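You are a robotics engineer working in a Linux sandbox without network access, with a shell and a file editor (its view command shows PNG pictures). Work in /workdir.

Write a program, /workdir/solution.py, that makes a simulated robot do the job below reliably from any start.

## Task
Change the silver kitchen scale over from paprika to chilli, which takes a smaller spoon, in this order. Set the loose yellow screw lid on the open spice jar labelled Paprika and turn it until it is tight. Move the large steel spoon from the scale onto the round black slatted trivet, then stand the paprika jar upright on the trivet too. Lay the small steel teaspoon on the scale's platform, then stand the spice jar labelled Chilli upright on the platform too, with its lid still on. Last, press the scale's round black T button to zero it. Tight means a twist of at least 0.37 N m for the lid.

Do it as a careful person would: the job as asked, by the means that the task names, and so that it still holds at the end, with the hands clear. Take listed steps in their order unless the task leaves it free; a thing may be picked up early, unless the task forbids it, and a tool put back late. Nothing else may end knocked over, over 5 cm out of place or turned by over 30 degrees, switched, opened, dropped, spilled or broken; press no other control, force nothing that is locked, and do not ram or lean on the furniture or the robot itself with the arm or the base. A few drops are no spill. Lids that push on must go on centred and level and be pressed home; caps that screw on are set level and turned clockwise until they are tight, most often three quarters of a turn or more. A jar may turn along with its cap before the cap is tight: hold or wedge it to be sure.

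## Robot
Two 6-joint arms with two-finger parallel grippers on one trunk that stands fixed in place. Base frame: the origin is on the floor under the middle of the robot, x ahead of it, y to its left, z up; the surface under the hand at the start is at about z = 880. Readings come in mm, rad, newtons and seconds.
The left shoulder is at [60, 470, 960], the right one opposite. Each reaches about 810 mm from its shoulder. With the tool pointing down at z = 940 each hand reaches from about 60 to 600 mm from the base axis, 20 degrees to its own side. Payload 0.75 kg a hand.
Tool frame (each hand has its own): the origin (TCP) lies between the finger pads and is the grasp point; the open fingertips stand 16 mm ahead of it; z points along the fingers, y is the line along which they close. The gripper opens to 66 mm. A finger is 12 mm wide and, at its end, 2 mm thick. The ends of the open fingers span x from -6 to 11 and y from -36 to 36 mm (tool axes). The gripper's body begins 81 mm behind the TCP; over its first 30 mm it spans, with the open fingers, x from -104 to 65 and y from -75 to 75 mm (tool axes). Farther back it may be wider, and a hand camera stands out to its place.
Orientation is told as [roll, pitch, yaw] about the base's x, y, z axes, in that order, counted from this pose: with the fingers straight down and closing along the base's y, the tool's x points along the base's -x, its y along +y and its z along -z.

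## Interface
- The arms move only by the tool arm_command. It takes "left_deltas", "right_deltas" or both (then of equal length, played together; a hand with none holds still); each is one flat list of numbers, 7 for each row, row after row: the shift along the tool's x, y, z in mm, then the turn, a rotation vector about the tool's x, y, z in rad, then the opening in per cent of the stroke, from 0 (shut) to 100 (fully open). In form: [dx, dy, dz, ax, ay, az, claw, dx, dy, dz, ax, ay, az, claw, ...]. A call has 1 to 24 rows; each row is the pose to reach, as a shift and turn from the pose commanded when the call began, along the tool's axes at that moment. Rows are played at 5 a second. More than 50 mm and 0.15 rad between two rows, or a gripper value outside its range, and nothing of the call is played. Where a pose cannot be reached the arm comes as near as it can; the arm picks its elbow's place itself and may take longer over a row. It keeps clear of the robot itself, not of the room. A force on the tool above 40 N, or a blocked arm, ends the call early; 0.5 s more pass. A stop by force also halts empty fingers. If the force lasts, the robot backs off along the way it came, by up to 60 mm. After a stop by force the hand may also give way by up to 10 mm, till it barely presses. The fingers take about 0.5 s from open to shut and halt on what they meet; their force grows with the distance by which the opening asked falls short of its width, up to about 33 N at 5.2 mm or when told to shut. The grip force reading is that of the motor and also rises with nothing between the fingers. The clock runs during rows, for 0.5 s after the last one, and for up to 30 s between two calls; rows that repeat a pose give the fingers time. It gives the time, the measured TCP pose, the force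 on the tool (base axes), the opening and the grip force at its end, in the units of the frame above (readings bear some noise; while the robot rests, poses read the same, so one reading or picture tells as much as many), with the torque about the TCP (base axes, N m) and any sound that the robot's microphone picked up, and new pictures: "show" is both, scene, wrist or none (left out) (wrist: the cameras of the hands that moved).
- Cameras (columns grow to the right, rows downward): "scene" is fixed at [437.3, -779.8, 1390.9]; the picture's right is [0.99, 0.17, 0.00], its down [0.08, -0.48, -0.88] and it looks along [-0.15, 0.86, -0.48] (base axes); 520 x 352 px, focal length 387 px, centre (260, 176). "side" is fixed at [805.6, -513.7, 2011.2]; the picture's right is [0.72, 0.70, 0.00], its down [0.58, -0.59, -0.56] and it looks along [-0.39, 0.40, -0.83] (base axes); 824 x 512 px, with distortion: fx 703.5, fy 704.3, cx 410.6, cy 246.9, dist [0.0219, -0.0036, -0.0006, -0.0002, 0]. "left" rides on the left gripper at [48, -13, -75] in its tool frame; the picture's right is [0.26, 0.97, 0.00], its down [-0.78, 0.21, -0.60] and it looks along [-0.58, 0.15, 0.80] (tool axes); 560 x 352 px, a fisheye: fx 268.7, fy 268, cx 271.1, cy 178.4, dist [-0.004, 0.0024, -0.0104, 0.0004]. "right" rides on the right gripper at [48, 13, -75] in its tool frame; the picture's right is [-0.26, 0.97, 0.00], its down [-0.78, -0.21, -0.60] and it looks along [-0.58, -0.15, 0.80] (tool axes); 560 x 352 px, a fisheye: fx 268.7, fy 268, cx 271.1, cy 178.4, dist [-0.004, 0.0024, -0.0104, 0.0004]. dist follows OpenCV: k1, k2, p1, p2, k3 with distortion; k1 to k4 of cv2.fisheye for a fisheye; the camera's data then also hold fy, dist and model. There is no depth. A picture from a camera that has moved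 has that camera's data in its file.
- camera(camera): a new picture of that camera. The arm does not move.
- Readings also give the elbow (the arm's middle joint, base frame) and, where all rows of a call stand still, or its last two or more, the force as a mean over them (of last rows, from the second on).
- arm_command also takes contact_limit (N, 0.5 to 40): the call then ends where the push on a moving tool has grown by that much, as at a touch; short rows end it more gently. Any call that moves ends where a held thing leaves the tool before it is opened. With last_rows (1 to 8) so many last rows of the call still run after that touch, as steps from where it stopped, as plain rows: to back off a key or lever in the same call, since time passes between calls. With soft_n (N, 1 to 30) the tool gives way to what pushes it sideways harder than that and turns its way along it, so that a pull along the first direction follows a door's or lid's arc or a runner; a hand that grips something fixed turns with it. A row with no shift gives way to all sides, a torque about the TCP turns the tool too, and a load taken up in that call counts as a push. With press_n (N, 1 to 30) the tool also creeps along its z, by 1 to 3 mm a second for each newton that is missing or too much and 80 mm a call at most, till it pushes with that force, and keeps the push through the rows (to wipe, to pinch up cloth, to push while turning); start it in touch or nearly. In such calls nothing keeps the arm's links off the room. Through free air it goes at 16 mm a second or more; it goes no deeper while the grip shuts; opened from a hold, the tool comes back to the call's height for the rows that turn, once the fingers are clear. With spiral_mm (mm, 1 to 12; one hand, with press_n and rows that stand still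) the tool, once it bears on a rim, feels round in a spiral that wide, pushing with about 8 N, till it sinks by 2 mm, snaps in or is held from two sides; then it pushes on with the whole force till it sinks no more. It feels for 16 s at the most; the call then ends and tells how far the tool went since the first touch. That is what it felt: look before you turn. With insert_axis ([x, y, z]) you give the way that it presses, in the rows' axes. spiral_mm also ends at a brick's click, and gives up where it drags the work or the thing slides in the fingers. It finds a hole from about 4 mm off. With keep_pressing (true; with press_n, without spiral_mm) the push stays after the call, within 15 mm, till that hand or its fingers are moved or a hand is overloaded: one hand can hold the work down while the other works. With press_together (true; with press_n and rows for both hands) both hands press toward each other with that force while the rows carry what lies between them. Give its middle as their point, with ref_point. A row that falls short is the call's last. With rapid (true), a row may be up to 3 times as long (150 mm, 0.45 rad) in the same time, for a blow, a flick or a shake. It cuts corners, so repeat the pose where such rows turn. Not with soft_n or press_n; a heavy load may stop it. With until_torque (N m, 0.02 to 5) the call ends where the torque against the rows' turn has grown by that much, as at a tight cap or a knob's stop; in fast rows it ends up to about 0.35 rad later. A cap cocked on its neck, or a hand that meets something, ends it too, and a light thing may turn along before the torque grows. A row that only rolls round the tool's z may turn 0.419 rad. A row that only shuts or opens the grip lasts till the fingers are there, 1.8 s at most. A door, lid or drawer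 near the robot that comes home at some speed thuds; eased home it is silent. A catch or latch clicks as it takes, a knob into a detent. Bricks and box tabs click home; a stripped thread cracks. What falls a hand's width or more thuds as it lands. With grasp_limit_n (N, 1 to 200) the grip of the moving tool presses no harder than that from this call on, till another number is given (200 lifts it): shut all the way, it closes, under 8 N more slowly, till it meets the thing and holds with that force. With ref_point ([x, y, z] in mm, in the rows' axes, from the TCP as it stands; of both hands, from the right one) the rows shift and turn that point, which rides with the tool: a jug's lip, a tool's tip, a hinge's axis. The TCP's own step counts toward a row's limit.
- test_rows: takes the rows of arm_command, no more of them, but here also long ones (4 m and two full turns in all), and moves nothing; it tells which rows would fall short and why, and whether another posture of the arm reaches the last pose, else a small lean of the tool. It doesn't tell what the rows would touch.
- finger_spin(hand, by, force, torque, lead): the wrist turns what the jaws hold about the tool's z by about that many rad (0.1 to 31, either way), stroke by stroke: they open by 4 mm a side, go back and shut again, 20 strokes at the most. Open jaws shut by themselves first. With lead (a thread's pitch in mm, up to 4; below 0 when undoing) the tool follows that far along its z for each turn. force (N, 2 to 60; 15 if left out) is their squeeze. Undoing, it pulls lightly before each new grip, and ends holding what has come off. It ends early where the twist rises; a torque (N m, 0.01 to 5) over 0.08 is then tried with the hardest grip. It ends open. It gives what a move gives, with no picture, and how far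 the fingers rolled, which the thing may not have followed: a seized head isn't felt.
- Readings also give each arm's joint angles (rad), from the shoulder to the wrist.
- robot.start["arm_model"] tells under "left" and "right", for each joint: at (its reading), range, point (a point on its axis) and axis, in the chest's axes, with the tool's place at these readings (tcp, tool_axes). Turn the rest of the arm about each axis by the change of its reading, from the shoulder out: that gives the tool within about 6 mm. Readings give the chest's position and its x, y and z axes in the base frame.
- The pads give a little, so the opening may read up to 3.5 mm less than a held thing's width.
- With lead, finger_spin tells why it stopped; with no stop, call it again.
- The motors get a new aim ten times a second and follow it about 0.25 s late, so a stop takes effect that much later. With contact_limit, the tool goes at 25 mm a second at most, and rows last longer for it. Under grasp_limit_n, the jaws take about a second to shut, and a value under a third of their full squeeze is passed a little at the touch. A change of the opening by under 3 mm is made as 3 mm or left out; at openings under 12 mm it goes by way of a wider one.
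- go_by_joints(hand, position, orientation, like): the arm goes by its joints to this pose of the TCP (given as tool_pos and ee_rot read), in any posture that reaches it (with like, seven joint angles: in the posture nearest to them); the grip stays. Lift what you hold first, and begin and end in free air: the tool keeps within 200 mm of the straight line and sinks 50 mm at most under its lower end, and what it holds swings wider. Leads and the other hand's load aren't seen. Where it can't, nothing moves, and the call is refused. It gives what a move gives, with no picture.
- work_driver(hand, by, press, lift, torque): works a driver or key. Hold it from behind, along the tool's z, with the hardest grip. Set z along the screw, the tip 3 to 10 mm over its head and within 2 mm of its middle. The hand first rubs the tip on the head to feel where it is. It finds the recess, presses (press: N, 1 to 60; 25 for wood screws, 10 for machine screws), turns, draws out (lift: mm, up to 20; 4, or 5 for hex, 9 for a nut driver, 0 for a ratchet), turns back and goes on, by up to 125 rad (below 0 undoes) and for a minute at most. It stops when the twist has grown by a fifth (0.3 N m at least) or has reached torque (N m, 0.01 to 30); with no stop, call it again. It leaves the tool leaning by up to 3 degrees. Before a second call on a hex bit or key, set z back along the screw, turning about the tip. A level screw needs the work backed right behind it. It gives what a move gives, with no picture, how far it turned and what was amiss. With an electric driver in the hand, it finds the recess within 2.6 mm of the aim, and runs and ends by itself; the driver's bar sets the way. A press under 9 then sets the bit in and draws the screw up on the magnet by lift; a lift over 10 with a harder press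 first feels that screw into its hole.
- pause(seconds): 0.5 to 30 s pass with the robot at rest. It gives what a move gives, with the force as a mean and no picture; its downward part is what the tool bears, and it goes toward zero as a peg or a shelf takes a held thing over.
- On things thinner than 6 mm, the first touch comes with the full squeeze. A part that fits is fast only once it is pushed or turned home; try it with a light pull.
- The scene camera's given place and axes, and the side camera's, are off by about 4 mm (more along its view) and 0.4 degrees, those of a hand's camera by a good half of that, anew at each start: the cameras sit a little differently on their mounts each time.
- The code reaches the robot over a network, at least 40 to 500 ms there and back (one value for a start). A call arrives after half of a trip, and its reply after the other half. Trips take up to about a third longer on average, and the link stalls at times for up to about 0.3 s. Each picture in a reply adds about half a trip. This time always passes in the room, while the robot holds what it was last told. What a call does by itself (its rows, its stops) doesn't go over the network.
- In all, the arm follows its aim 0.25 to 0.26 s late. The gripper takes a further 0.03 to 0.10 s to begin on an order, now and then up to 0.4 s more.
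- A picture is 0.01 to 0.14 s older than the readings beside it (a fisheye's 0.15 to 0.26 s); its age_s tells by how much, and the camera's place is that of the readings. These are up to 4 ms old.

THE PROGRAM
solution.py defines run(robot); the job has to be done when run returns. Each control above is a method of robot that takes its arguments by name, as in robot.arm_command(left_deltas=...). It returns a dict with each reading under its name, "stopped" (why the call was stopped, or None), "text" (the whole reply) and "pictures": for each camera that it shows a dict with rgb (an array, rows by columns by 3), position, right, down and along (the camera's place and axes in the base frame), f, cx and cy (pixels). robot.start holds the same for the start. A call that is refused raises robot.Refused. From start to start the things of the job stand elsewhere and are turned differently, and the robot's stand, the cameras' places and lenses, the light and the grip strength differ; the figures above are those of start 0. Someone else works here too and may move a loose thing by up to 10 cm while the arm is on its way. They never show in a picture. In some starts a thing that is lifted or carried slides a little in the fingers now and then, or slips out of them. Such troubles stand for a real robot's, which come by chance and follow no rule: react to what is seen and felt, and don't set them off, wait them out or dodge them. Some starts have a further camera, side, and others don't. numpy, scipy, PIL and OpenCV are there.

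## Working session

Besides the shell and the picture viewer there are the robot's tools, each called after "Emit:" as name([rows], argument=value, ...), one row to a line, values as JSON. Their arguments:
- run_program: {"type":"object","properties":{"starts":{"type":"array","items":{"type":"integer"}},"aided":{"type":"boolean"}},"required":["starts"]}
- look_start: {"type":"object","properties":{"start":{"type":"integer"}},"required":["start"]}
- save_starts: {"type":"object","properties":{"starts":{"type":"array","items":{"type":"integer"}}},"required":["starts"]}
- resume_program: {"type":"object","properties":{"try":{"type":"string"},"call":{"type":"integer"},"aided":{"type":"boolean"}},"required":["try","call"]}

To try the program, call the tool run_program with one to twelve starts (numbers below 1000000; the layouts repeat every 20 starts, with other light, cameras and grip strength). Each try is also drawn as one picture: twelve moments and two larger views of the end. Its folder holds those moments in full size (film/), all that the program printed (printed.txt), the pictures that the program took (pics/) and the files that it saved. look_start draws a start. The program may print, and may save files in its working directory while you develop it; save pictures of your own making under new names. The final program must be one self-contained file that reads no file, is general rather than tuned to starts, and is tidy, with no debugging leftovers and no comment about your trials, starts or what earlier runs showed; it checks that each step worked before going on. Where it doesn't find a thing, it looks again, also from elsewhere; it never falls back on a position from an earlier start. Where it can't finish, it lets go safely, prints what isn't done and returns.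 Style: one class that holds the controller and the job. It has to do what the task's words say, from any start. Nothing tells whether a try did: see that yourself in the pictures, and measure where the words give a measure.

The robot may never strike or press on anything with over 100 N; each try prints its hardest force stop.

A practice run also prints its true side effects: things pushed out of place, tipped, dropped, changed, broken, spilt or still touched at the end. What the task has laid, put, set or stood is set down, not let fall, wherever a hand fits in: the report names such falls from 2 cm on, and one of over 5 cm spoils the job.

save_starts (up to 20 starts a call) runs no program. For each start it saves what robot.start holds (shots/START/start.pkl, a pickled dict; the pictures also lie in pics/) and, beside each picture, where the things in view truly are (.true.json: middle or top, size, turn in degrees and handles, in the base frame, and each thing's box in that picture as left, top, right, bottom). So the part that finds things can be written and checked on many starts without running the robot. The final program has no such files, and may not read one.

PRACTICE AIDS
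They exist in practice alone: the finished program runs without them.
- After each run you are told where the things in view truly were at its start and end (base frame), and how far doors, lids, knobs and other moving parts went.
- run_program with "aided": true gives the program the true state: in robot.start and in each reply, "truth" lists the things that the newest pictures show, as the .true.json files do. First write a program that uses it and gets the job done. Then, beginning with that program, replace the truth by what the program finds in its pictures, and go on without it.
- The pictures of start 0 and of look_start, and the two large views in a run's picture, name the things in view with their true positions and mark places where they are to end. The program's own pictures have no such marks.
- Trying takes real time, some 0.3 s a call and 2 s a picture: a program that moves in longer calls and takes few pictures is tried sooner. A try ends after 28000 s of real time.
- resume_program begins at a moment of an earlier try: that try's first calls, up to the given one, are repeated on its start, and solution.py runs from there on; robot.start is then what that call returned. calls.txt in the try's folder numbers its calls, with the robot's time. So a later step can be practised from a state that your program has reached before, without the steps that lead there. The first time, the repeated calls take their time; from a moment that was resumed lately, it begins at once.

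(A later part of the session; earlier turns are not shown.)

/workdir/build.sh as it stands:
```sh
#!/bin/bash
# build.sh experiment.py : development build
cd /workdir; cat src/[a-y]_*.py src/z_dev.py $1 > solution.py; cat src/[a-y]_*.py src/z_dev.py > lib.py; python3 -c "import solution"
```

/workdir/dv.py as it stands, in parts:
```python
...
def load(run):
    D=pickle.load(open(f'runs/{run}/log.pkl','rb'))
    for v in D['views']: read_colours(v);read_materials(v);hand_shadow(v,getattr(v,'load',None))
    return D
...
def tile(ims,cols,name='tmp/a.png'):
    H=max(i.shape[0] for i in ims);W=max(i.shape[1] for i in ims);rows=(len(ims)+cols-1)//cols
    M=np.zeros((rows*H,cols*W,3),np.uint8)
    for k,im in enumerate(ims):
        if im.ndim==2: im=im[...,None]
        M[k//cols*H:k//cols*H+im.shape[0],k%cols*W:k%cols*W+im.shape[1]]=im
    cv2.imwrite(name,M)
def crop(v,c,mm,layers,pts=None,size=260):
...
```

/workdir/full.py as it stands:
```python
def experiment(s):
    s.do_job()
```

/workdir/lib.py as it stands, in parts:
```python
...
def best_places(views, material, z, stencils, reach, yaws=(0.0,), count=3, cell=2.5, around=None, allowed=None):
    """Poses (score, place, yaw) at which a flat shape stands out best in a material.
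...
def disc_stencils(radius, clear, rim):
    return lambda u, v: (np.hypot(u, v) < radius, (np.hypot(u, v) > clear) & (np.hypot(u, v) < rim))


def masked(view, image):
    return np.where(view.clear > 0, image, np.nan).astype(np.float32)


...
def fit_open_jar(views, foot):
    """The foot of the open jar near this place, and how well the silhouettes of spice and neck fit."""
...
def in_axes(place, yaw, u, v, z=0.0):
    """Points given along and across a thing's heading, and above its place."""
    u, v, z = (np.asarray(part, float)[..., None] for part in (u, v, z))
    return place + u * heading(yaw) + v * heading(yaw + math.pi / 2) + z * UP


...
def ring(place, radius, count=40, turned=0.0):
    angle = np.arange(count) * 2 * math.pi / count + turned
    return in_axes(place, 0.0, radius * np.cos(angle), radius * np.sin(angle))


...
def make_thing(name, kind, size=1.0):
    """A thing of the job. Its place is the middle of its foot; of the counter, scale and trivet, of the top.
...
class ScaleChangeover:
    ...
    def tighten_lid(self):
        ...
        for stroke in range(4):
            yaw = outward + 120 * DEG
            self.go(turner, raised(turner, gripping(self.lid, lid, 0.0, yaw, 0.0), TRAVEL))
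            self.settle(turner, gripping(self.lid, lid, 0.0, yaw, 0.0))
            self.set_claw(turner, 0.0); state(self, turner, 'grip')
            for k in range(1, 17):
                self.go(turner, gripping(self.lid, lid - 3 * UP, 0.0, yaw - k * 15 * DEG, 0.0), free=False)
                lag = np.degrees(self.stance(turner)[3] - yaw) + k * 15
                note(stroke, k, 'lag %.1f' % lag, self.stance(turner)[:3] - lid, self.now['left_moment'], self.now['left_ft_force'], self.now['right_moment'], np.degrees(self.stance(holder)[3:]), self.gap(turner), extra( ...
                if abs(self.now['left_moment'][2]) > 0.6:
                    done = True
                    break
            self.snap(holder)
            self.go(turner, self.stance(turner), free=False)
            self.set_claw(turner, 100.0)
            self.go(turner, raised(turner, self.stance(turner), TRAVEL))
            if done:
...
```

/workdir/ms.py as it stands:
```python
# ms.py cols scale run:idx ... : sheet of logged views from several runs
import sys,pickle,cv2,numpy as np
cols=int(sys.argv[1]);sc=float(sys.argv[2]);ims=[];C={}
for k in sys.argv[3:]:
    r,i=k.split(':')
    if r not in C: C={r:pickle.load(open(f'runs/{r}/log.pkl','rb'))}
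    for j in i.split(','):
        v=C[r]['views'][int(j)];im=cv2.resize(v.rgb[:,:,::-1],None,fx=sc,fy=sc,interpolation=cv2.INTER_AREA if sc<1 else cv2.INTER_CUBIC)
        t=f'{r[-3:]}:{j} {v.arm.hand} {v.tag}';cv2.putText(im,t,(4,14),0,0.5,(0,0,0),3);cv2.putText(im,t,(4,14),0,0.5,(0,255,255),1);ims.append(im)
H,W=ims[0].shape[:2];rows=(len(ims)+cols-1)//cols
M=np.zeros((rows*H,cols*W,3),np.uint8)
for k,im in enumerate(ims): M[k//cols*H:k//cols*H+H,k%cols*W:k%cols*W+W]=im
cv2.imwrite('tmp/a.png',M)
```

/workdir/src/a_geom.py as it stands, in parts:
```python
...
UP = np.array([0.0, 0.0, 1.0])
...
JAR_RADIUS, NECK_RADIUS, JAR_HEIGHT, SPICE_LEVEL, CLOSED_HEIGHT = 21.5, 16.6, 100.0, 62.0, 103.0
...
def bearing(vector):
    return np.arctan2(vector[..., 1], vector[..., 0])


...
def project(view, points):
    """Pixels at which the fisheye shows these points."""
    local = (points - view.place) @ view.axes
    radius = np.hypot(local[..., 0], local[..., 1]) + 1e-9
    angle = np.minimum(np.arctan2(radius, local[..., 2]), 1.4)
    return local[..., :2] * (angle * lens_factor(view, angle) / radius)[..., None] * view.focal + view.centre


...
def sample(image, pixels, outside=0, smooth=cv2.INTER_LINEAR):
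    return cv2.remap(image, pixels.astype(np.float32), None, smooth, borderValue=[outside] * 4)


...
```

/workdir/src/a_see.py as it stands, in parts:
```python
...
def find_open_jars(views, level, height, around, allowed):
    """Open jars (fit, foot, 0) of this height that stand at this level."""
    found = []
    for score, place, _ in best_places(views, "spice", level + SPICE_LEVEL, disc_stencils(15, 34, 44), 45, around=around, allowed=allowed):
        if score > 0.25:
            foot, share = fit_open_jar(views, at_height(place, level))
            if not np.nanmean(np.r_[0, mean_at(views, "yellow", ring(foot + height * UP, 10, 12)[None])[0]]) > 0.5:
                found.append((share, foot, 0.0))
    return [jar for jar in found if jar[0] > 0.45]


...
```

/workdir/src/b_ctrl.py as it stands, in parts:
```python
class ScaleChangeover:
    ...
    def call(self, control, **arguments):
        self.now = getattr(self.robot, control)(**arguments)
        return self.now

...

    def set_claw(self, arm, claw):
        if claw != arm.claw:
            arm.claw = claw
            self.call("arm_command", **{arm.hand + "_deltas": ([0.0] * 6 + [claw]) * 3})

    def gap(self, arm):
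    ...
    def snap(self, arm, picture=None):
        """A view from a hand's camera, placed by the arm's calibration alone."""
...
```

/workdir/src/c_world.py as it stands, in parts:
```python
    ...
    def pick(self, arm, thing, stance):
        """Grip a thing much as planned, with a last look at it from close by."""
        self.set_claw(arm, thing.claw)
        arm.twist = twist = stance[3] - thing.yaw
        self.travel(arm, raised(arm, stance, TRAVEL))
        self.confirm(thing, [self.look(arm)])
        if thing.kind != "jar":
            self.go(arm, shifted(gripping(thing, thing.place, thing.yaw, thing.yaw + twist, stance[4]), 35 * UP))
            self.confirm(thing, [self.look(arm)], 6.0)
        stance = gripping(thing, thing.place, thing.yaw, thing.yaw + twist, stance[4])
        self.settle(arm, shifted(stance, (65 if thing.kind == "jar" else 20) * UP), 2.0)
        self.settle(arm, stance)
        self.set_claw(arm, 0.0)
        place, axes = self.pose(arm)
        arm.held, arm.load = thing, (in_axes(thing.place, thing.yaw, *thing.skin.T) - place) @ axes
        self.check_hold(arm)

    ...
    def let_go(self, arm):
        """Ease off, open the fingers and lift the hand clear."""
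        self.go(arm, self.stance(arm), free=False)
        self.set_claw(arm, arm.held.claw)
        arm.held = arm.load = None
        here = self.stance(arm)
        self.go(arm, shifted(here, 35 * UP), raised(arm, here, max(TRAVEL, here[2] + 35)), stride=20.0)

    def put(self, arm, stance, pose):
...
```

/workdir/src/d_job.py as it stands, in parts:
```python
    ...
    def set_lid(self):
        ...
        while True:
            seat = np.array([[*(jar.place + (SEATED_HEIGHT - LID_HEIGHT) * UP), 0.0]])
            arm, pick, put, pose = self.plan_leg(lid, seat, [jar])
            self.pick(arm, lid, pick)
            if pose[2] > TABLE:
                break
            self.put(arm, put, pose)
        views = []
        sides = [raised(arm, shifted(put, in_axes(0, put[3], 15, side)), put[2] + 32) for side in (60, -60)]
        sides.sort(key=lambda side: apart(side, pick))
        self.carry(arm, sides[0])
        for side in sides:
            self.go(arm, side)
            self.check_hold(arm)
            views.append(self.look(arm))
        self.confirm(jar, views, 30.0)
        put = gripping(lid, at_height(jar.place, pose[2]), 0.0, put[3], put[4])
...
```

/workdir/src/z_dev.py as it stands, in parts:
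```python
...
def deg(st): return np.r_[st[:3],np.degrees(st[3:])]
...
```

Emit:
run_program(starts=[121])

```text
start 121: the program ran to its end; ended at 316 s after 157 calls; force stops 0; side effects: none; picture: runs/007_start121/film.png
truly, at the start (base frame, mm): spice jar middle [365.0, 162.0, 948.0], turned -5.0 degrees; spoon middle [430.0, 250.0, 907.0], turned 0.0 degrees; trivet middle [324.0, -179.0, 889.0], turned 59.0 degrees; teaspoon middle [232.0, 216.0, 887.0], turned 63.0 degrees; kitchen scale pan top [438.0, 200.0, 898.0], turned -90.0 degrees; spice jar middle [376.0, 27.0, 930.0], turned -174.0 degrees; kitchen scale tare button middle [334.0, 145.0, 899.0], slid to -0.0 (shut 0.0, open 2.0); lid middle [376.0, 27.0, 974.0], turned -174.0 degrees; lid middle [280.0, 70.0, 889.0], turned -90.0 degrees; kitchen scale middle [420.0, 200.0, 889.0], turned -90.0 degrees; steel stone dish middle [555.0, 440.0, 895.0], turned -90.0 degrees; pitted cherry middle [664.0, 7.0, 916.0], turned 8.0 degrees; pitted cherry middle [670.0, -16.0, 916.0], turned 37.0 degrees; pitted cherry middle [665.0, 34.0, 916.0], turned 70.0 degrees; pitted cherry middle [687.0, 30.0, 916.0], turned -64.0 degrees; pitted cherry middle [692.0, 2.0, 916.0], turned -40.0 degrees
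truly, at the end (base frame, mm): spice jar middle [365.0, 162.0, 948.0], turned -5.0 degrees; spoon middle [430.0, 250.0, 907.0], turned 0.0 degrees; trivet middle [324.0, -179.0, 889.0], turned 59.0 degrees; teaspoon middle [232.0, 216.0, 887.0], turned 63.0 degrees; kitchen scale pan top [438.0, 200.0, 898.0], turned -90.0 degrees; spice jar middle [376.0, 27.0, 930.0], turned -174.0 degrees; kitchen scale tare button middle [334.0, 145.0, 899.0], slid to -0.0 (shut 0.0, open 2.0); lid middle [419.0, 332.0, 889.0], turned -113.0 degrees; kitchen scale middle [420.0, 200.0, 889.0], turned -90.0 degrees; cherry stone middle [544.0, 424.0, 887.0], turned 4.0 degrees; cherry stone middle [544.0, 436.0, 887.0], turned -43.0 degrees; cherry stone middle [543.0, 448.0, 887.0], turned -90.0 degrees; cherry stone middle [554.0, 418.0, 887.0], turned -168.0 degrees; steel stone dish middle [555.0, 440.0, 895.0], turned -90.0 degrees; cherry stone middle [554.0, 431.0, 887.0], turned 145.0 degrees; cherry stone middle [555.0, 444.0, 887.0], turned 98.0 degrees
truly, parts that move: kitchen scale tare button slides from 0 (shut) to 2 (open) mm: -0 at the start, -0 to -0 on the way, -0 at the end
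setback: the paprika jar is not where it was
setback: the paprika jar is not where it was
setback: the paprika jar is not where it was
setback: the paprika jar is not where it was
setback: the paprika jar is not where it was
not done: set the lid on the paprika jar; tighten the lid; move the large spoon to the trivet; stand the paprika jar on the trivet; lay the teaspoon on the scale; stand the chilli jar on the scale; zero the scale
```

```bash
cd /workdir; sed -n 8,60p runs/007_start121/notes.txt | cut -c1-200; python3 ms.py 3 0.75 007_start121:10,11,12,13,14,15,16,17,18
```

```text
DONE find the things 46.6
LEG lid left [277.3  67.5 901.  300.    0. ] -> [ 362.2  160.9 1007.5  315.     0. ] 0.0s
  look 10 left pick/set_lid call 22 t 61.4 n 65 [ 0.3 -0.1 -0.1]
    see lid [10] ['1.00 [276.2  69.6 880. ] 0']
  look 11 left pick/set_lid call 24 t 64.5 n 98 [-0.  -0.4  0.6]
    see lid [11] ['0.83 [276.4  69.6 880. ] 0']
  carry 13 gap 37.6 z 914.0 1008.0 mid [261.1  62.4 915.8 -56.3   0.3] 0.1s
  look 12 left set_lid/attempt call 31 t 78.5 n 82 [-0.4  0.4 -0. ]
  look 13 left set_lid/attempt call 33 t 81.5 n 69 [-0.8 -0.2 -0.2]
    see paprika jar [12, 13] []
SETBACK the paprika jar is not where it was
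  carry 15 gap 37.6 z 1018.0 1018.0 mid [430.8 290.6 949.4 -60.7   0.2] 0.2s
  look 14 left put/set_aside call 37 t 91.2 n 94 [-0.4 -0.8 -0.2]
  touch -0.9 [ 0.7 -0. ] [2.3, -1.8, 15.3] gap 37.6
  look 15 left put/set_aside call 46 t 104.9 n 71 [-0.4 -0.1 -0.1]
    see lid [15] ['1.00 [414.3 333.7 880. ] 0']
  look 16 left view_of/find call 48 t 109.1 n 105 [-0.2  0.3 -0.1]
    see paprika jar [16] ['0.91 [359.9 162.5 898. ] 0']
LEG lid left [414.3 331.7 901.  270.    0. ] -> [ 361.3  161.1 1007.5  315.     0. ] 0.0s
  look 17 left pick/set_lid call 50 t 113.5 n 71 [-0.4 -0.1 -0.1]
    see lid [17] ['0.92 [414.  333.5 880. ] 0']
  look 18 left pick/set_lid call 52 t 116.4 n 112 [-0.3 -0.4 -0. ]
    see lid [18] ['0.92 [414.2 333.9 880. ] 0', '0.90 [414.2 333.9 880. ] 0']
  carry 15 gap 37.4 z 914.0 1008.0 mid [430.9 290.9 949.5 -60.7  -0.1] 0.2s
  look 19 left set_lid/attempt call 58 t 129.6 n 62 [-0.5  0.1 -0.3]
  look 20 left set_lid/attempt call 60 t 132.8 n 88 [ 0.3 -0.1  0.3]
    see paprika jar [19, 20] []
SETBACK the paprika jar is not where it was
  carry 12 gap 37.4 z 1008.0 1008.0 mid [260.7  62.5 916.1 -56.3  -0.1] 0.1s
  look 21 left put/set_aside call 64 t 141.9 n 61 [ 0.7 -0.3  0.6]
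  touch -1.3 [-0.6 -1.1] [2.8, -6.2, 12.8] gap 37.4
  look 22 left put/set_aside call 73 t 155.8 n 69 [ 1.1 -0.2 -0.1]
    see lid [22] ['0.96 [267.7  66.6 880. ] 0']
  look 23 left view_of/find call 75 t 159.6 n 117 [-0.3  0.4 -0.2]
    see paprika jar [23] ['0.93 [359.7 162.7 898. ] 0']
LEG lid left [268.7  64.9 901.  300.    0. ] -> [ 361.1  161.3 1007.5  315.     0. ] 0.0s
  look 24 left pick/set_lid call 77 t 163.4 n 68 [ 0.7 -0.3 -0.1]
    see lid [24] ['1.00 [267.9  67.1 880. ] 0']
  look 25 left pick/set_lid call 79 t 166.4 n 89 [ 0.5 -0.3  0.4]
    see lid [25] ['1.00 [267.9  67.5 880. ] 0', '0.98 [267.9  67.5 880. ] 0']
  carry 12 gap 37.6 z 915.0 1008.0 mid [272.2  69.5 931.  -54.3  -0. ] 0.2s
  look 26 left set_lid/attempt call 85 t 179.0 n 88 [-0.   0.3  0.1]
  look 27 left set_lid/attempt call 87 t 182.0 n 72 [-0.7  0.   0.1]
    see paprika jar [26, 27] []
SETBACK the paprika jar is not where it was
  carry 15 gap 37.2 z 1018.0 1018.0 mid [430.5 290.5 950.7 -60.8   0.1] 0.2s
  look 28 left put/set_aside call 89 t 189.0 n 98 [-0.5 -0.5 -0.2]
  touch -0.1 [ 0.3 -1. ] [6.3, -1.9, 20.1] gap 37.2
  !! call 97 t 202.6 ['heard: thud']
  look 29 left put/set_aside call 98 t 202.6 n 73 [ 0. -0.  0.]
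    see lid [29] ['1.00 [441.6 328.9 880. ] 0', '1.00 [441.6 328.9 880. ] 0']
  look 30 left view_of/find call 100 t 206.8 n 123 [-0.3  0.2  0.2]
    see paprika jar [30] ['0.82 [360.4 161.5 898. ] 0']
```

View /workdir/tmp/a.png

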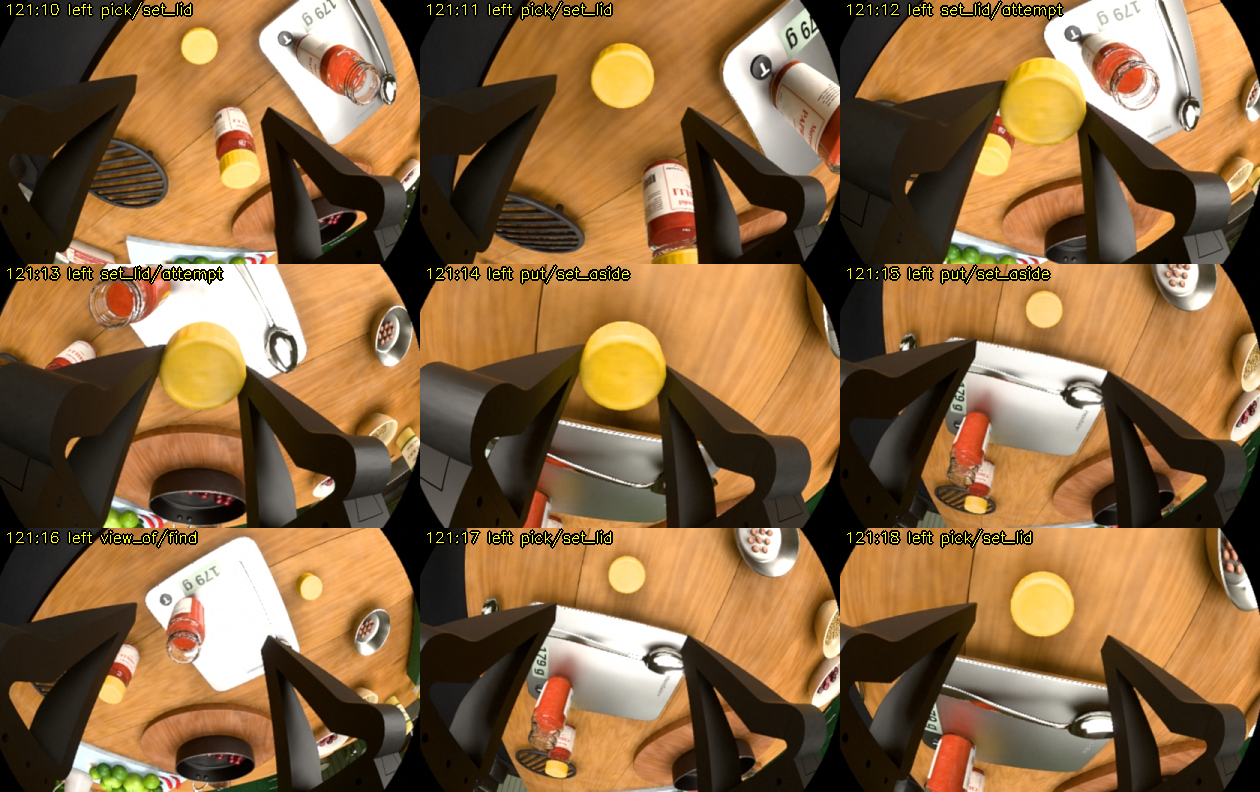

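```bash
cd /workdir; cat > t21.py <<'E'
from dv import *
D=load('007_start121');V=D['views']
foot=np.array([360,162,898.]);ims=[]
for ids in ([12],[13],[12,13],[19,20],[26,27]):
    W=[V[i] for i in ids]
    print(ids,best_places(W,"spice",898+SPICE_LEVEL,disc_stencils(15,34,44),45,around=foot,count=2),fit_open_jar(W,foot))
for i in (12,13,19):
    v=V[i];ims.append(crop(v,foot+70*UP,75,[v.rgb,masked(v,v.spice)],size=220))
tile(ims,3)
for l in D['log'][50:]:
    if 'thud' in l[2]['text']: k=D['log'].index(l) if 0 else [id(x) for x in D['log']].index(id(l))
for l in D['log'][k-4:k+1]: print(l[2]['clock'],deg(l[3]['left'][0]),l[2]['left_finger_gap'],l[2]['left_ft_force'],'thud' in l[2]['text'])
E
python3 t21.py; grep -n '!!' runs/007_start121/notes.txt
```

```text
[12] [(0.631050705909729, array([352.5, 159.5, 960. ]), 0.0), (0.6119981408119202, array([367.5, 164.5, 960. ]), 0.0)] (array([360.3, 161.8, 898. ]), 0.48214285714285715)
[13] [(0.7072011828422546, array([357.5, 154.5, 960. ]), 0.0), (0.5166503190994263, array([360. , 169.5, 960. ]), 0.0)] (array([359.5, 162.7, 898. ]), 0.5)
[12, 13] [(0.6397277116775513, array([357.5, 154.5, 960. ]), 0.0), (0.5357235670089722, array([367.5, 167. , 960. ]), 0.0)] (array([360.1, 161.8, 898. ]), 0.47)
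[19, 20] [(0.615669310092926, array([357.5, 154.5, 960. ]), 0.0), (0.5143119692802429, array([367.5, 167. , 960. ]), 0.0)] (array([360.3, 162. , 898. ]), 0.45535714285714285)
[26, 27] [(0.6244745254516602, array([357.5, 154.5, 960. ]), 0.0), (0.5193852186203003, array([367.5, 167. , 960. ]), 0.0)] (array([360.5, 162.4, 898. ]), 0.5267857142857143)
195.5 [412.7 329.5 900.9 -89.9   0.3] 37.2 [-2.5, 1.9, 9.1] False
196.9 [413.3 329.5 900.9 -89.9   0.4] 37.2 [6.3, -1.9, 20.1] False
198.3 [412.6 328.7 901.3 -89.9   0.7] 37.2 [-13.8, 4.4, -1.4] False
200.0 [412.5 328.7 901.8 -89.5   0.7] 66.0 [-11.3, 4.2, -0.4] False
202.6 [ 411.4  329.  1034.5  -89.5    0.8] 66.0 [-0.6, -0.6, -9.1] True
56:  !! call 97 t 202.6 ['heard: thud']
```

View /workdir/tmp/a.png

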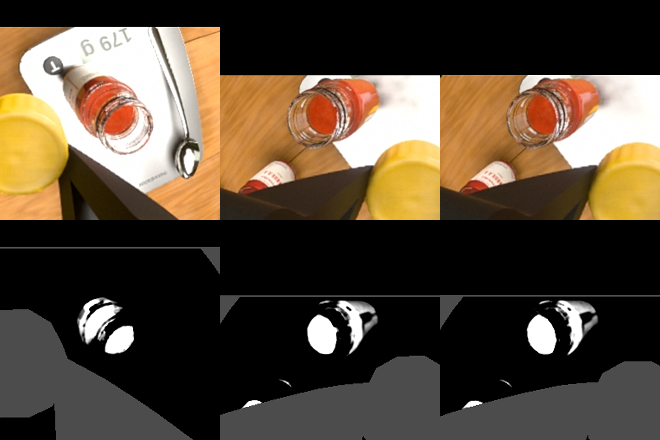

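```bash
cd /workdir; cat > solution.py <<'E'
def run(robot):
    robot.camera(camera='left')
    for k in range(5):
        o=robot.arm_command(left_deltas=[0,0,-12,0,0,0,100],show='wrist')
        print(o['left_tool_pos'],[l for l in o['text'].split('\n') if 'heard' in l])
E
sed -n 93,99p runs/007_start121/calls.txt
```

```text
93 195.5 s arm_command
94 196.9 s arm_command
95 198.3 s arm_command
96 200.0 s arm_command
97 202.6 s arm_command
98 203.1 s camera
99 206.8 s arm_command
```

Emit:
resume_program(try="007_start121", call=96)

```text
start 121: the program ran to its end; ended at 208 s after 6 calls; force stops 0; side effects: none; picture: runs/008_start121/film.png
truly, at the start (base frame, mm): spice jar middle [365.0, 162.0, 948.0], turned -5.0 degrees; spoon middle [430.0, 250.0, 907.0], turned 0.0 degrees; trivet middle [324.0, -179.0, 889.0], turned 59.0 degrees; teaspoon middle [232.0, 216.0, 887.0], turned 63.0 degrees; kitchen scale pan top [438.0, 200.0, 898.0], turned -90.0 degrees; spice jar middle [376.0, 27.0, 930.0], turned -174.0 degrees; kitchen scale tare button middle [334.0, 145.0, 899.0], slid to -0.0 (shut 0.0, open 2.0); lid middle [376.0, 27.0, 974.0], turned -174.0 degrees; lid middle [280.0, 70.0, 889.0], turned -90.0 degrees; kitchen scale middle [420.0, 200.0, 889.0], turned -90.0 degrees; steel stone dish middle [555.0, 440.0, 895.0], turned -90.0 degrees; pitted cherry middle [664.0, 7.0, 916.0], turned 8.0 degrees; pitted cherry middle [670.0, -16.0, 916.0], turned 37.0 degrees; pitted cherry middle [665.0, 34.0, 916.0], turned 70.0 degrees; pitted cherry middle [687.0, 30.0, 916.0], turned -64.0 degrees; pitted cherry middle [692.0, 2.0, 916.0], turned -40.0 degrees
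truly, at the end (base frame, mm): spice jar middle [365.0, 162.0, 948.0], turned -5.0 degrees; spoon middle [430.0, 250.0, 907.0], turned 0.0 degrees; trivet middle [324.0, -179.0, 889.0], turned 59.0 degrees; teaspoon middle [232.0, 216.0, 887.0], turned 63.0 degrees; kitchen scale pan top [438.0, 200.0, 898.0], turned -90.0 degrees; spice jar middle [376.0, 27.0, 930.0], turned -174.0 degrees; kitchen scale tare button middle [334.0, 145.0, 899.0], slid to -0.0 (shut 0.0, open 2.0); lid middle [448.0, 331.0, 889.0], turned -115.0 degrees; kitchen scale middle [420.0, 200.0, 889.0], turned -90.0 degrees; cherry stone middle [544.0, 424.0, 887.0], turned 4.0 degrees; cherry stone middle [554.0, 418.0, 887.0], turned -168.0 degrees; cherry stone middle [544.0, 436.0, 887.0], turned -43.0 degrees; cherry stone middle [554.0, 431.0, 887.0], turned 145.0 degrees; cherry stone middle [543.0, 448.0, 887.0], turned -90.0 degrees; steel stone dish middle [555.0, 440.0, 895.0], turned -90.0 degrees; cherry stone middle [568.0, 424.0, 887.0], turned -27.0 degrees
truly, parts that move: kitchen scale tare button slides from 0 (shut) to 2 (open) mm: -0 at the start, -0 to -0 on the way, -0 at the end
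[416.4, 326.9, 904.9] []
[416.0, 327.0, 912.3] []
[415.5, 327.3, 924.5] []
[415.5, 327.0, 935.7] []
[415.6, 327.3, 947.7] []
```

```bash
cd /workdir; ls runs/008_start121/pics | head -20; python3 -c "
from dv import *
tile([cv2.resize(cv2.imread(f),None,fx=.7,fy=.7,interpolation=cv2.INTER_AREA) for f in sorted(glob.glob('runs/008_start121/pics/*left.png'))[-6:]],3)"
```

```text
122_left.json
122_left.png
123_left.json
123_left.png
124_left.json
124_left.png
125_left.json
125_left.png
126_left.json
126_left.png
127_left.json
127_left.png
```

View /workdir/tmp/a.png

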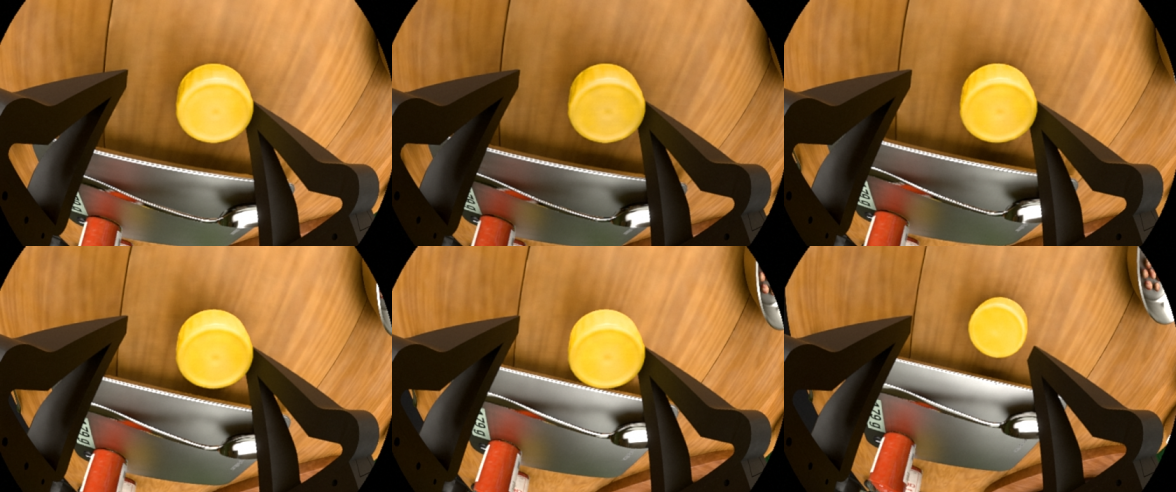

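```bash
cd /workdir; cat > t22.py <<'E'
from dv import *
D=load('007_start121');v=D['views'][12]
p,R=v.tool;yaw=bearing(R[:,1])-math.pi/2
jar=make_thing('j','open jar',100.)
for side in (100,85,70,-70,-85,-100):
    row=[]
    for u in (-40,-30,-20,-10,0,10,20):
        foot=p-in_axes(0,yaw,u,side,1007.5+32-898)
        pts=np.vstack([ring(foot+z*UP,r,16) for z,r in ((55,26),(70,26),(100,21))])
        row.append(sample(v.clear,project(v,pts)[None]).mean())
    print(side,np.array(row)*100)
E
python3 t22.py
```

```text
100 [ 47.7  62.8  80.8  93.8 100.  100.   75.1]
85 [ 41.2  52.9  67.6  83.3 100.  100.   77.4]
70 [ 28.1  44.2  56.2  69.7  93.8 100.   78.8]
-70 [ 18.5  31.2  47.9  60.5  75.   95.8 100. ]
-85 [ 21.2  38.9  50.9  64.9  87.5 100.  100. ]
-100 [ 25.   43.8  58.3  72.9  93.8 100.  100. ]
```

```bash
cd /workdir; python3 - <<'E'
def sub(p,a,b):
    s=open(p).read();assert a in s,(p,a);open(p,'w').write(s.replace(a,b))
sub('src/b_ctrl.py','''    def set_claw(self, arm, claw):
        if claw != arm.claw:
            arm.claw = claw
            self.call("arm_command", **{arm.hand + "_deltas": ([0.0] * 6 + [claw]) * 3})
''','''    def set_claw(self, arm, claw, force=200):
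        if claw != arm.claw:
            arm.claw = claw
            self.call("arm_command", **{arm.hand + "_deltas": ([0.0] * 6 + [claw]) * 3}, grasp_limit_n=force)
''')
sub('src/c_world.py','''        self.set_claw(arm, 0.0)
        place, axes''','''        self.set_claw(arm, 0.0, 13 if thing.kind == "lid" else 200)
        place, axes''')
sub('src/c_world.py','''        arm.held = arm.load = None
        here''','''        arm.held = arm.load = None
        self.snap(arm)
        here''')
sub('src/d_job.py','in_axes(0, put[3], 15, side)), put[2] + 32) for side in (60, -60)]','in_axes(0, put[3], 8, side)), put[2] + 30) for side in (90, -90)]')
sub('src/a_see.py','if jar[0] > 0.45]','if jar[0] > 0.38]')
E
./build.sh full.py
```

```text
(no output)
```

Emit:
run_program(starts=[121])

```text
start 121: the program ran to its end; ended at 554 s after 283 calls; force stops 0; side effects: none; picture: runs/009_start121/film.png
truly, at the start (base frame, mm): spice jar middle [365.0, 162.0, 948.0], turned -5.0 degrees; spoon middle [430.0, 250.0, 907.0], turned 0.0 degrees; trivet middle [324.0, -179.0, 889.0], turned 59.0 degrees; teaspoon middle [232.0, 216.0, 887.0], turned 63.0 degrees; kitchen scale pan top [438.0, 200.0, 898.0], turned -90.0 degrees; spice jar middle [376.0, 27.0, 930.0], turned -174.0 degrees; kitchen scale tare button middle [334.0, 145.0, 899.0], slid to -0.0 (shut 0.0, open 2.0); lid middle [376.0, 27.0, 974.0], turned -174.0 degrees; lid middle [280.0, 70.0, 889.0], turned -90.0 degrees; kitchen scale middle [420.0, 200.0, 889.0], turned -90.0 degrees; steel stone dish middle [555.0, 440.0, 895.0], turned -90.0 degrees; pitted cherry middle [664.0, 7.0, 916.0], turned 8.0 degrees; pitted cherry middle [670.0, -16.0, 916.0], turned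 37.0 degrees; pitted cherry middle [665.0, 34.0, 916.0], turned 70.0 degrees; pitted cherry middle [687.0, 30.0, 916.0], turned -64.0 degrees; pitted cherry middle [692.0, 2.0, 916.0], turned -40.0 degrees
truly, at the end (base frame, mm): spice jar middle [346.0, -163.0, 948.0], turned -50.0 degrees; spoon middle [316.0, -198.0, 907.0], turned 148.0 degrees; trivet middle [324.0, -179.0, 889.0], turned 59.0 degrees; teaspoon middle [419.0, 193.0, 905.0], turned 90.0 degrees; kitchen scale pan top [438.0, 200.0, 898.0], turned -90.0 degrees; spice jar middle [460.0, 199.0, 948.0], turned -141.0 degrees; kitchen scale tare button middle [334.0, 145.0, 899.0], slid to -0.0 (shut 0.0, open 2.0); lid middle [346.0, -163.0, 993.0], turned -35.0 degrees; lid middle [460.0, 199.0, 992.0], turned -141.0 degrees; kitchen scale middle [420.0, 200.0, 889.0], turned -90.0 degrees; cherry stone middle [544.0, 436.0, 887.0], turned -43.0 degrees; cherry stone middle [543.0, 448.0, 887.0], turned -90.0 degrees; cherry stone middle [554.0, 418.0, 887.0], turned -168.0 degrees; steel stone dish middle [555.0, 440.0, 895.0], turned -90.0 degrees; cherry stone middle [554.0, 431.0, 887.0], turned 145.0 degrees; cherry stone middle [555.0, 444.0, 887.0], turned 98.0 degrees
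truly, parts that move: kitchen scale tare button slides from 0 (shut) to 2 (open) mm: -0 at the start, -0 to 2 on the way, -0 at the end
setback: the large spoon has moved
setback: the large spoon is not where it was
setback: the teaspoon has moved
the job is done
```

```bash
cd /workdir; sed -n '8,$p' runs/009_start121/notes.txt | grep -v '  look' | cut -c1-210
```

```text
DONE find the things 46.5
LEG lid left [276.8  67.6 901.  300.    0. ] -> [ 362.   161.2 1007.5  315.     0. ] 0.0s
    see lid [10] ['0.98 [275.7  69.7 880. ] 0']
    see lid [11] ['0.88 [276.   70.7 880. ] 0']
  carry 4 gap 38.1 z 931.0 931.0 mid [294.9  84.6 931.  -50.   -0.1] 0.0s
    see paprika jar [12, 13] ['0.66 [360.4 162.2 898. ] 0']
  touch -3.4 [ 0.4 -0.3] [8.7, -9.7, 17.9] gap 37.7
proud -3.3760021361021018
    see paprika jar [16] ['0.92 [360.6 160.8 898. ] 0', '0.90 [360.5 160.8 898. ] 0']
DONE set the lid on the paprika jar 108.2
LEG paprika jar left [362.  159.4 966.  315.    0. ] -> [245.   78.3 948.  300.    0. ] 0.0s
    see paprika jar [17] ['0.90 [360.6 160.8 898. ] 0', '0.90 [360.6 160.8 898. ] 0']
  carry 11 gap 41.1 z 977.0 977.0 mid [303.1 119.6 977.4 -52.5  -0.3] 0.0s
  touch 0.5 [ 0.8 -1. ] [3.7, -8.6, 17.0] gap 41.0
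    see paprika jar [20] ['1.00 [245.3  77.2 880. ] 0']
    see paprika jar [21] ['0.92 [245.7  77.9 880. ] 0']
#83 pre right [191.5  58.3 917.4  19.8  85.1] roll -0.0 q [ 95.5  41.6  91.4 -92.6  77.  134. ] lead [ 0.1 -2.   0.7  0.   0.1  0.2] gap 66.0 0.1 F [-1.6, 16.8, -8.1] M [0.02, 0.11, 0.05]
#87 at right [247.5  79.  918.9  19.9  85.1] roll 0.3 q [ 88.6  43.8  86.2 -96.7  71.4 132.1] lead [ 0.1 -0.2 -0.2 -0.1  0.2  0.1] gap 66.0 0.1 F [0.3, -14.8, 4.8] M [-0.04, 0.35, 0.27]
#89 shut right [247.3  79.6 919.5  19.8  85.2] roll 0.5 q [ 88.6  43.9  85.9 -96.7  71.6 132.1] lead [ 0.  -0.3  0.1 -0.1 -0.   0. ] gap 38.6 32.8 F [1.0, -10.3, 4.7] M [-0.12, 0.21, 0.36]
    see paprika jar [25] ['1.00 [245.   76.3 880. ] 0']
#97 grip left [246.   76.9 992.4  55.2   0.1] roll -0.1 q [ 64.5  15.6  82.6   0.9  80.3 122.4] lead [ 0.  -1.7  0.1  0.1 -0.1 -0.3] gap 38.1 33.1 F [2.6, -6.5, -0.6] M [0.17, 0.09, -0.06]
0 1 lag 0.2 [ 1.2  1.1 23.3] [0.28, 0.27, 0.06] [2.1, -6.7, 16.4] [-0.01, -0.05, -0.29] [19.8 85.4] 38.1 []
0 2 lag 0.2 [ 1.4  1.2 22.9] [0.76, 0.42, 0.08] [1.8, -3.9, 17.4] [-0.03, 0.1, -0.17] [19.9 85.5] 38.1 []
0 3 lag 0.3 [ 1.4  1.1 22.7] [0.62, 0.41, 0.02] [0.8, -1.6, 12.4] [-0.07, 0.04, -0.12] [19.8 85.5] 38.1 []
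0 4 lag 0.4 [ 1.4  1.  22.5] [0.6, 0.4, 0.1] [-1.5, 3.5, 11.6] [-0.09, 0.01, -0.11] [19.9 85.6] 38.1 []
0 5 lag 0.4 [ 1.4  0.2 22.8] [0.55, 0.52, 0.06] [-5.1, 11.7, 4.1] [-0.05, 0.2, 0.18] [19.8 85.5] 38.1 []
0 6 lag 0.6 [ 1.6 -0.3 22.5] [-0.1, 0.05, 0.08] [-8.6, 21.3, -0.4] [-0.03, 0.16, 0.17] [19.8 85.5] 38.1 []
0 7 lag 0.6 [ 1.7 -0.7 22.4] [0.62, 0.47, 0.07] [-2.0, 7.7, 8.2] [0.07, 0.12, 0.34] [19.8 85.5] 38.1 []
0 8 lag 0.4 [ 1.6 -0.9 22.3] [0.66, 0.52, 0.03] [5.4, -7.2, 18.0] [0.07, -0.1, 0.11] [19.7 85.6] 38.1 []
0 9 lag 0.6 [ 1.2 -1.  22.1] [0.26, 0.5, 0.09] [2.3, 1.0, 11.4] [0.07, -0.05, 0.04] [19.7 85.6] 38.1 []
0 10 lag 0.5 [ 1.1 -1.3 22. ] [0.42, 0.6, 0.07] [5.1, -4.9, 14.9] [0.1, -0.15, -0.08] [19.6 85.6] 38.1 []
0 11 lag 0.4 [ 0.7 -1.2 21.9] [0.07, 0.51, 0.1] [3.3, -2.5, 12.4] [0.07, -0.08, -0.03] [19.7 85.6] 38.1 []
0 12 lag 0.5 [ 0.  -0.8 21.6] [0.44, 0.39, 0.07] [3.1, -3.9, 15.1] [0.0, -0.08, -0.13] [19.7 85.6] 38.1 []
0 13 lag 0.3 [-0.2 -0.5 21.5] [0.95, 0.68, 0.06] [5.3, -8.3, 18.7] [-0.02, -0.06, -0.04] [19.7 85.6] 38.1 []
0 14 lag 0.5 [-0.5  0.1 21.2] [0.99, 0.49, 0.07] [6.3, -10.5, 17.1] [-0.05, -0.23, -0.38] [19.8 85.6] 38.1 []
0 15 lag 0.1 [-0.6  0.4 21.1] [0.53, 0.06, 0.04] [2.5, -2.2, 11.7] [-0.2, 0.03, -0.18] [19.8 85.6] 38.1 []
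0 16 lag 0.4 [-0.8  0.8 20.9] [0.83, 0.2, 0.09] [4.9, -7.0, 14.6] [-0.23, 0.0, -0.29] [19.8 85.5] 38.1 []
#122 grip left [245.9  77.9 988.2  55.3   0.1] roll 0.1 q [ 64.4  15.6  83.3   1.   79.6 122.4] lead [-0.1  0.   0.4 -0.2 -0.  -0.2] gap 38.1 32.8 F [5.3, -12.0, 15.6] M [0.68, 0.35, 0.01]
1 1 lag 0.4 [ 1.   1.8 19.5] [0.23, 0.16, 0.09] [-2.7, 3.6, 7.1] [-0.16, 0.02, -0.27] [19.9 85.6] 38.1 []
1 2 lag 1.5 [ 1.2  1.8 19.5] [0.32, 0.1, 0.44] [-5.6, 9.7, 0.3] [-0.24, 0.06, -0.3] [19.9 85.6] 38.1 []
1 3 lag 3.0 [ 1.6  1.  19.2] [-0.1, 0.1, 0.77] [-8.6, 15.2, -3.5] [-0.25, 0.23, -0.23] [19.8 85.5] 38.1 []
DONE tighten the lid 262.3
    see trivet [28] ['1.00 [ 322.6 -178.4  898. ] 57']
LEG large spoon left [435.1 249.6 916.    1.5   0. ] -> [274.  -26.9 898.  240.    0. ] 0.2s
    see large spoon [29] ['0.74 [428.1 250.4 898. ] 0', '0.46 [419.2 250.3 898. ] -1', '0.37 [437.2 251.3 898. ] 3']
    see large spoon [30] ['0.41 [406.7 174.2 898. ] -17']
SETBACK the large spoon has moved
    see trivet [31] ['1.00 [ 322.4 -178.4  898. ] 57']
LEG large spoon left [414.4 171.9 916.  -16.5   0. ] -> [274.  -26.9 898.  240.    0. ] 0.2s
    see large spoon [32] ['0.73 [407.3 173.9 898. ] -16', '0.48 [398.7 177.5 898. ] -17', '0.42 [417.9 171.3 898. ] -18']
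    see large spoon [33] ['0.86 [406.7 175.4 898. ] -16', '0.51 [418.  172.1 898. ] -18', '0.25 [441.5 173.  898. ] -9']
  carry 34 gap 3.4 z 929.0 941.0 mid [ 363.9  155.1  929.4 -109.1   -0.2] 0.2s
  touch -1.0 [ 0.6 -1.2] [7.0, -14.5, 13.0] gap 3.4
    see large spoon [36] ['0.61 [285.9 -12.3 880. ] -118', '0.60 [286.3 -11.6 880. ] -118', '0.49 [276.8 -27.3 880. ] -120']
LEG large spoon right [283.  -17.8 899.8  62.2  15. ] -> [ 302.1 -189.1  917.8  327.    15. ] 0.0s
    see large spoon [37] []
SETBACK the large spoon is not where it was
    see trivet [38] ['1.00 [ 322.4 -178.3  898. ] 57']
    see large spoon [39] ['0.61 [275.4 -26.6 880. ] -119', '0.61 [275.2 -26.4 880. ] -119', '0.53 [285.1 -12.  880. ] -117']
LEG large spoon right [274.4 -28.4 898.   60.7   0. ] -> [ 305.7 -191.2  916.   327.     0. ] 0.0s
    see large spoon [40] ['0.70 [277.5 -25.3 880. ] -118', '0.40 [284.8 -12.6 880. ] -118', '0.39 [274.  -35.6 880. ] -117']
    see large spoon [41] ['0.69 [276.4 -26.  880. ] -118', '0.48 [282.6 -13.9 880. ] -118', '0.35 [320.8  52.6 880. ] 57']
  carry 19 gap 3.4 z 930.0 930.0 mid [238.  -91.2 929.9  14.3   0.2] 0.2s
  touch -0.9 [0.4 0.7] [2.2, 4.0, 16.7] gap 3.2
    see large spoon [44] ['0.28 [ 318.6 -198.8  898. ] 147']
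DONE move the large spoon to the trivet 395.8
    see trivet [45] ['0.93 [ 322.5 -178.6  898. ] 59']
LEG paprika jar right [245.1  76.7 948.3  75.   15. ] -> [ 344.2 -162.   966.3   45.    15. ] 0.0s
    see paprika jar [46] ['0.97 [245.8  76.  880. ] 0']
  carry 19 gap 42.2 z 962.0 980.0 mid [295.2 -42.7 979.7  59.9  15. ] 0.0s
  touch -0.9 [0.  0.5] [1.2, 1.4, 11.5] gap 42.2
    see paprika jar [49] ['0.77 [ 343.8 -161.9  898. ] 0', '0.75 [ 343.8 -161.9  898. ] 0']
DONE stand the paprika jar on the trivet 438.5
LEG teaspoon left [225.  209.9 898.  243.4   0. ] -> [413.1 201.5 916.  270.4   0. ] 0.0s
    see teaspoon [50] ['0.59 [229.7 220.2 880. ] 63', '0.50 [225.5 215.7 880. ] 64', '0.35 [217.8 200.4 880. ] -127']
SETBACK the teaspoon has moved
LEG teaspoon left [230.  220.8 898.  243.1   0. ] -> [413.1 201.5 916.  270.4   0. ] 0.0s
    see teaspoon [51] ['0.62 [229.6 220.9 880. ] 63', '0.62 [229.3 220.6 880. ] 62', '0.50 [222.4 205.  880. ] 62']
    see teaspoon [52] ['0.64 [228.8 220.9 880. ] 61', '0.55 [224.6 214.8 880. ] 63', '0.52 [231.5 226.  880. ] 62']
  carry 14 gap 4.4 z 930.0 930.0 mid [ 328.2  210.7  930.4 -103.     0. ] 0.0s
  touch 0.4 [ 1.5 -1. ] [7.4, -4.3, 15.3] gap 4.4
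    see teaspoon [55] ['0.92 [413.4 194.8 898. ] 89', '0.86 [413.8 197.9 898. ] 90', '0.80 [413.7 190.1 898. ] 89']
DONE lay the teaspoon on the scale 480.5
LEG chilli jar left [373.4  25.6 948.  300.    0. ] -> [454.8 200.1 966.  330.    0. ] 0.0s
    see chilli jar [56] ['1.00 [372.4  27.6 880. ] 0', '1.00 [372.4  27.6 880. ] 0']
  carry 17 gap 42.0 z 961.0 992.0 mid [457.1 106.7 979.4 -59.7  -0.1] 0.2s
  touch -0.7 [ 1.1 -0.1] [4.6, -3.4, 12.2] gap 41.7
    see chilli jar [59] ['0.87 [454.9 200.6 898. ] 0']
DONE stand the chilli jar on the scale 518.9
button [-0.3  0.1  0. ] 1.0
  !! call 274 t 538.6 ['heard: click']
  touch -2.9 [ 0.3 -0.2] [3.1, -4.0, 20.8] gap 0.0
press -2.9427760001057095 ["left joints allow a turn about the tool's z of: [3.142, -2.793]"]
DONE zero the scale 550.0
```

View /workdir/runs/009_start121/film.png

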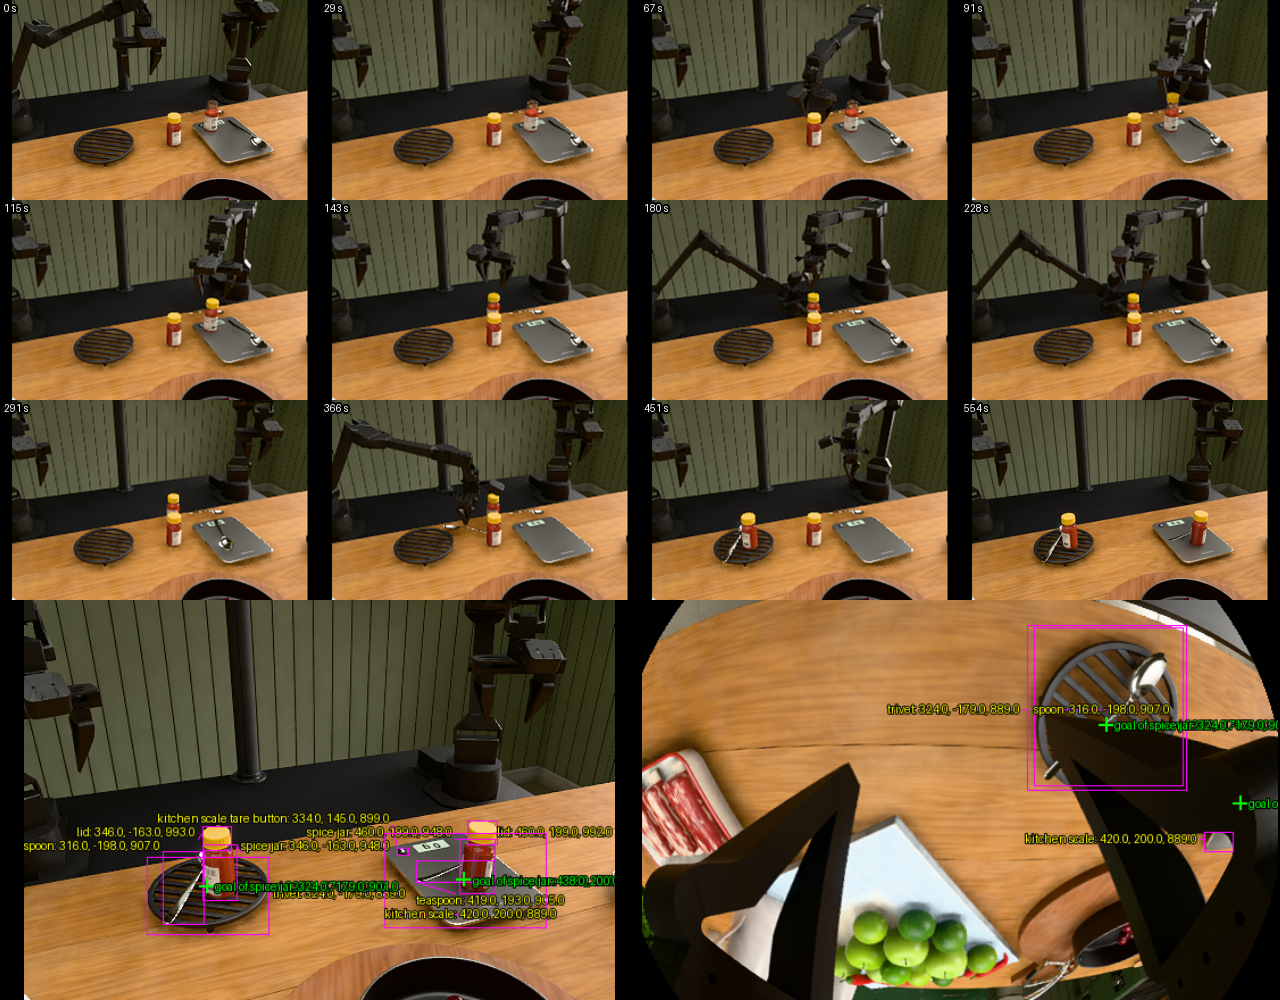

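```bash
cd /workdir; python3 ms.py 3 0.75 009_start121:15,22,24,30,36,37,44,50,62
```

```text
(no output)
```

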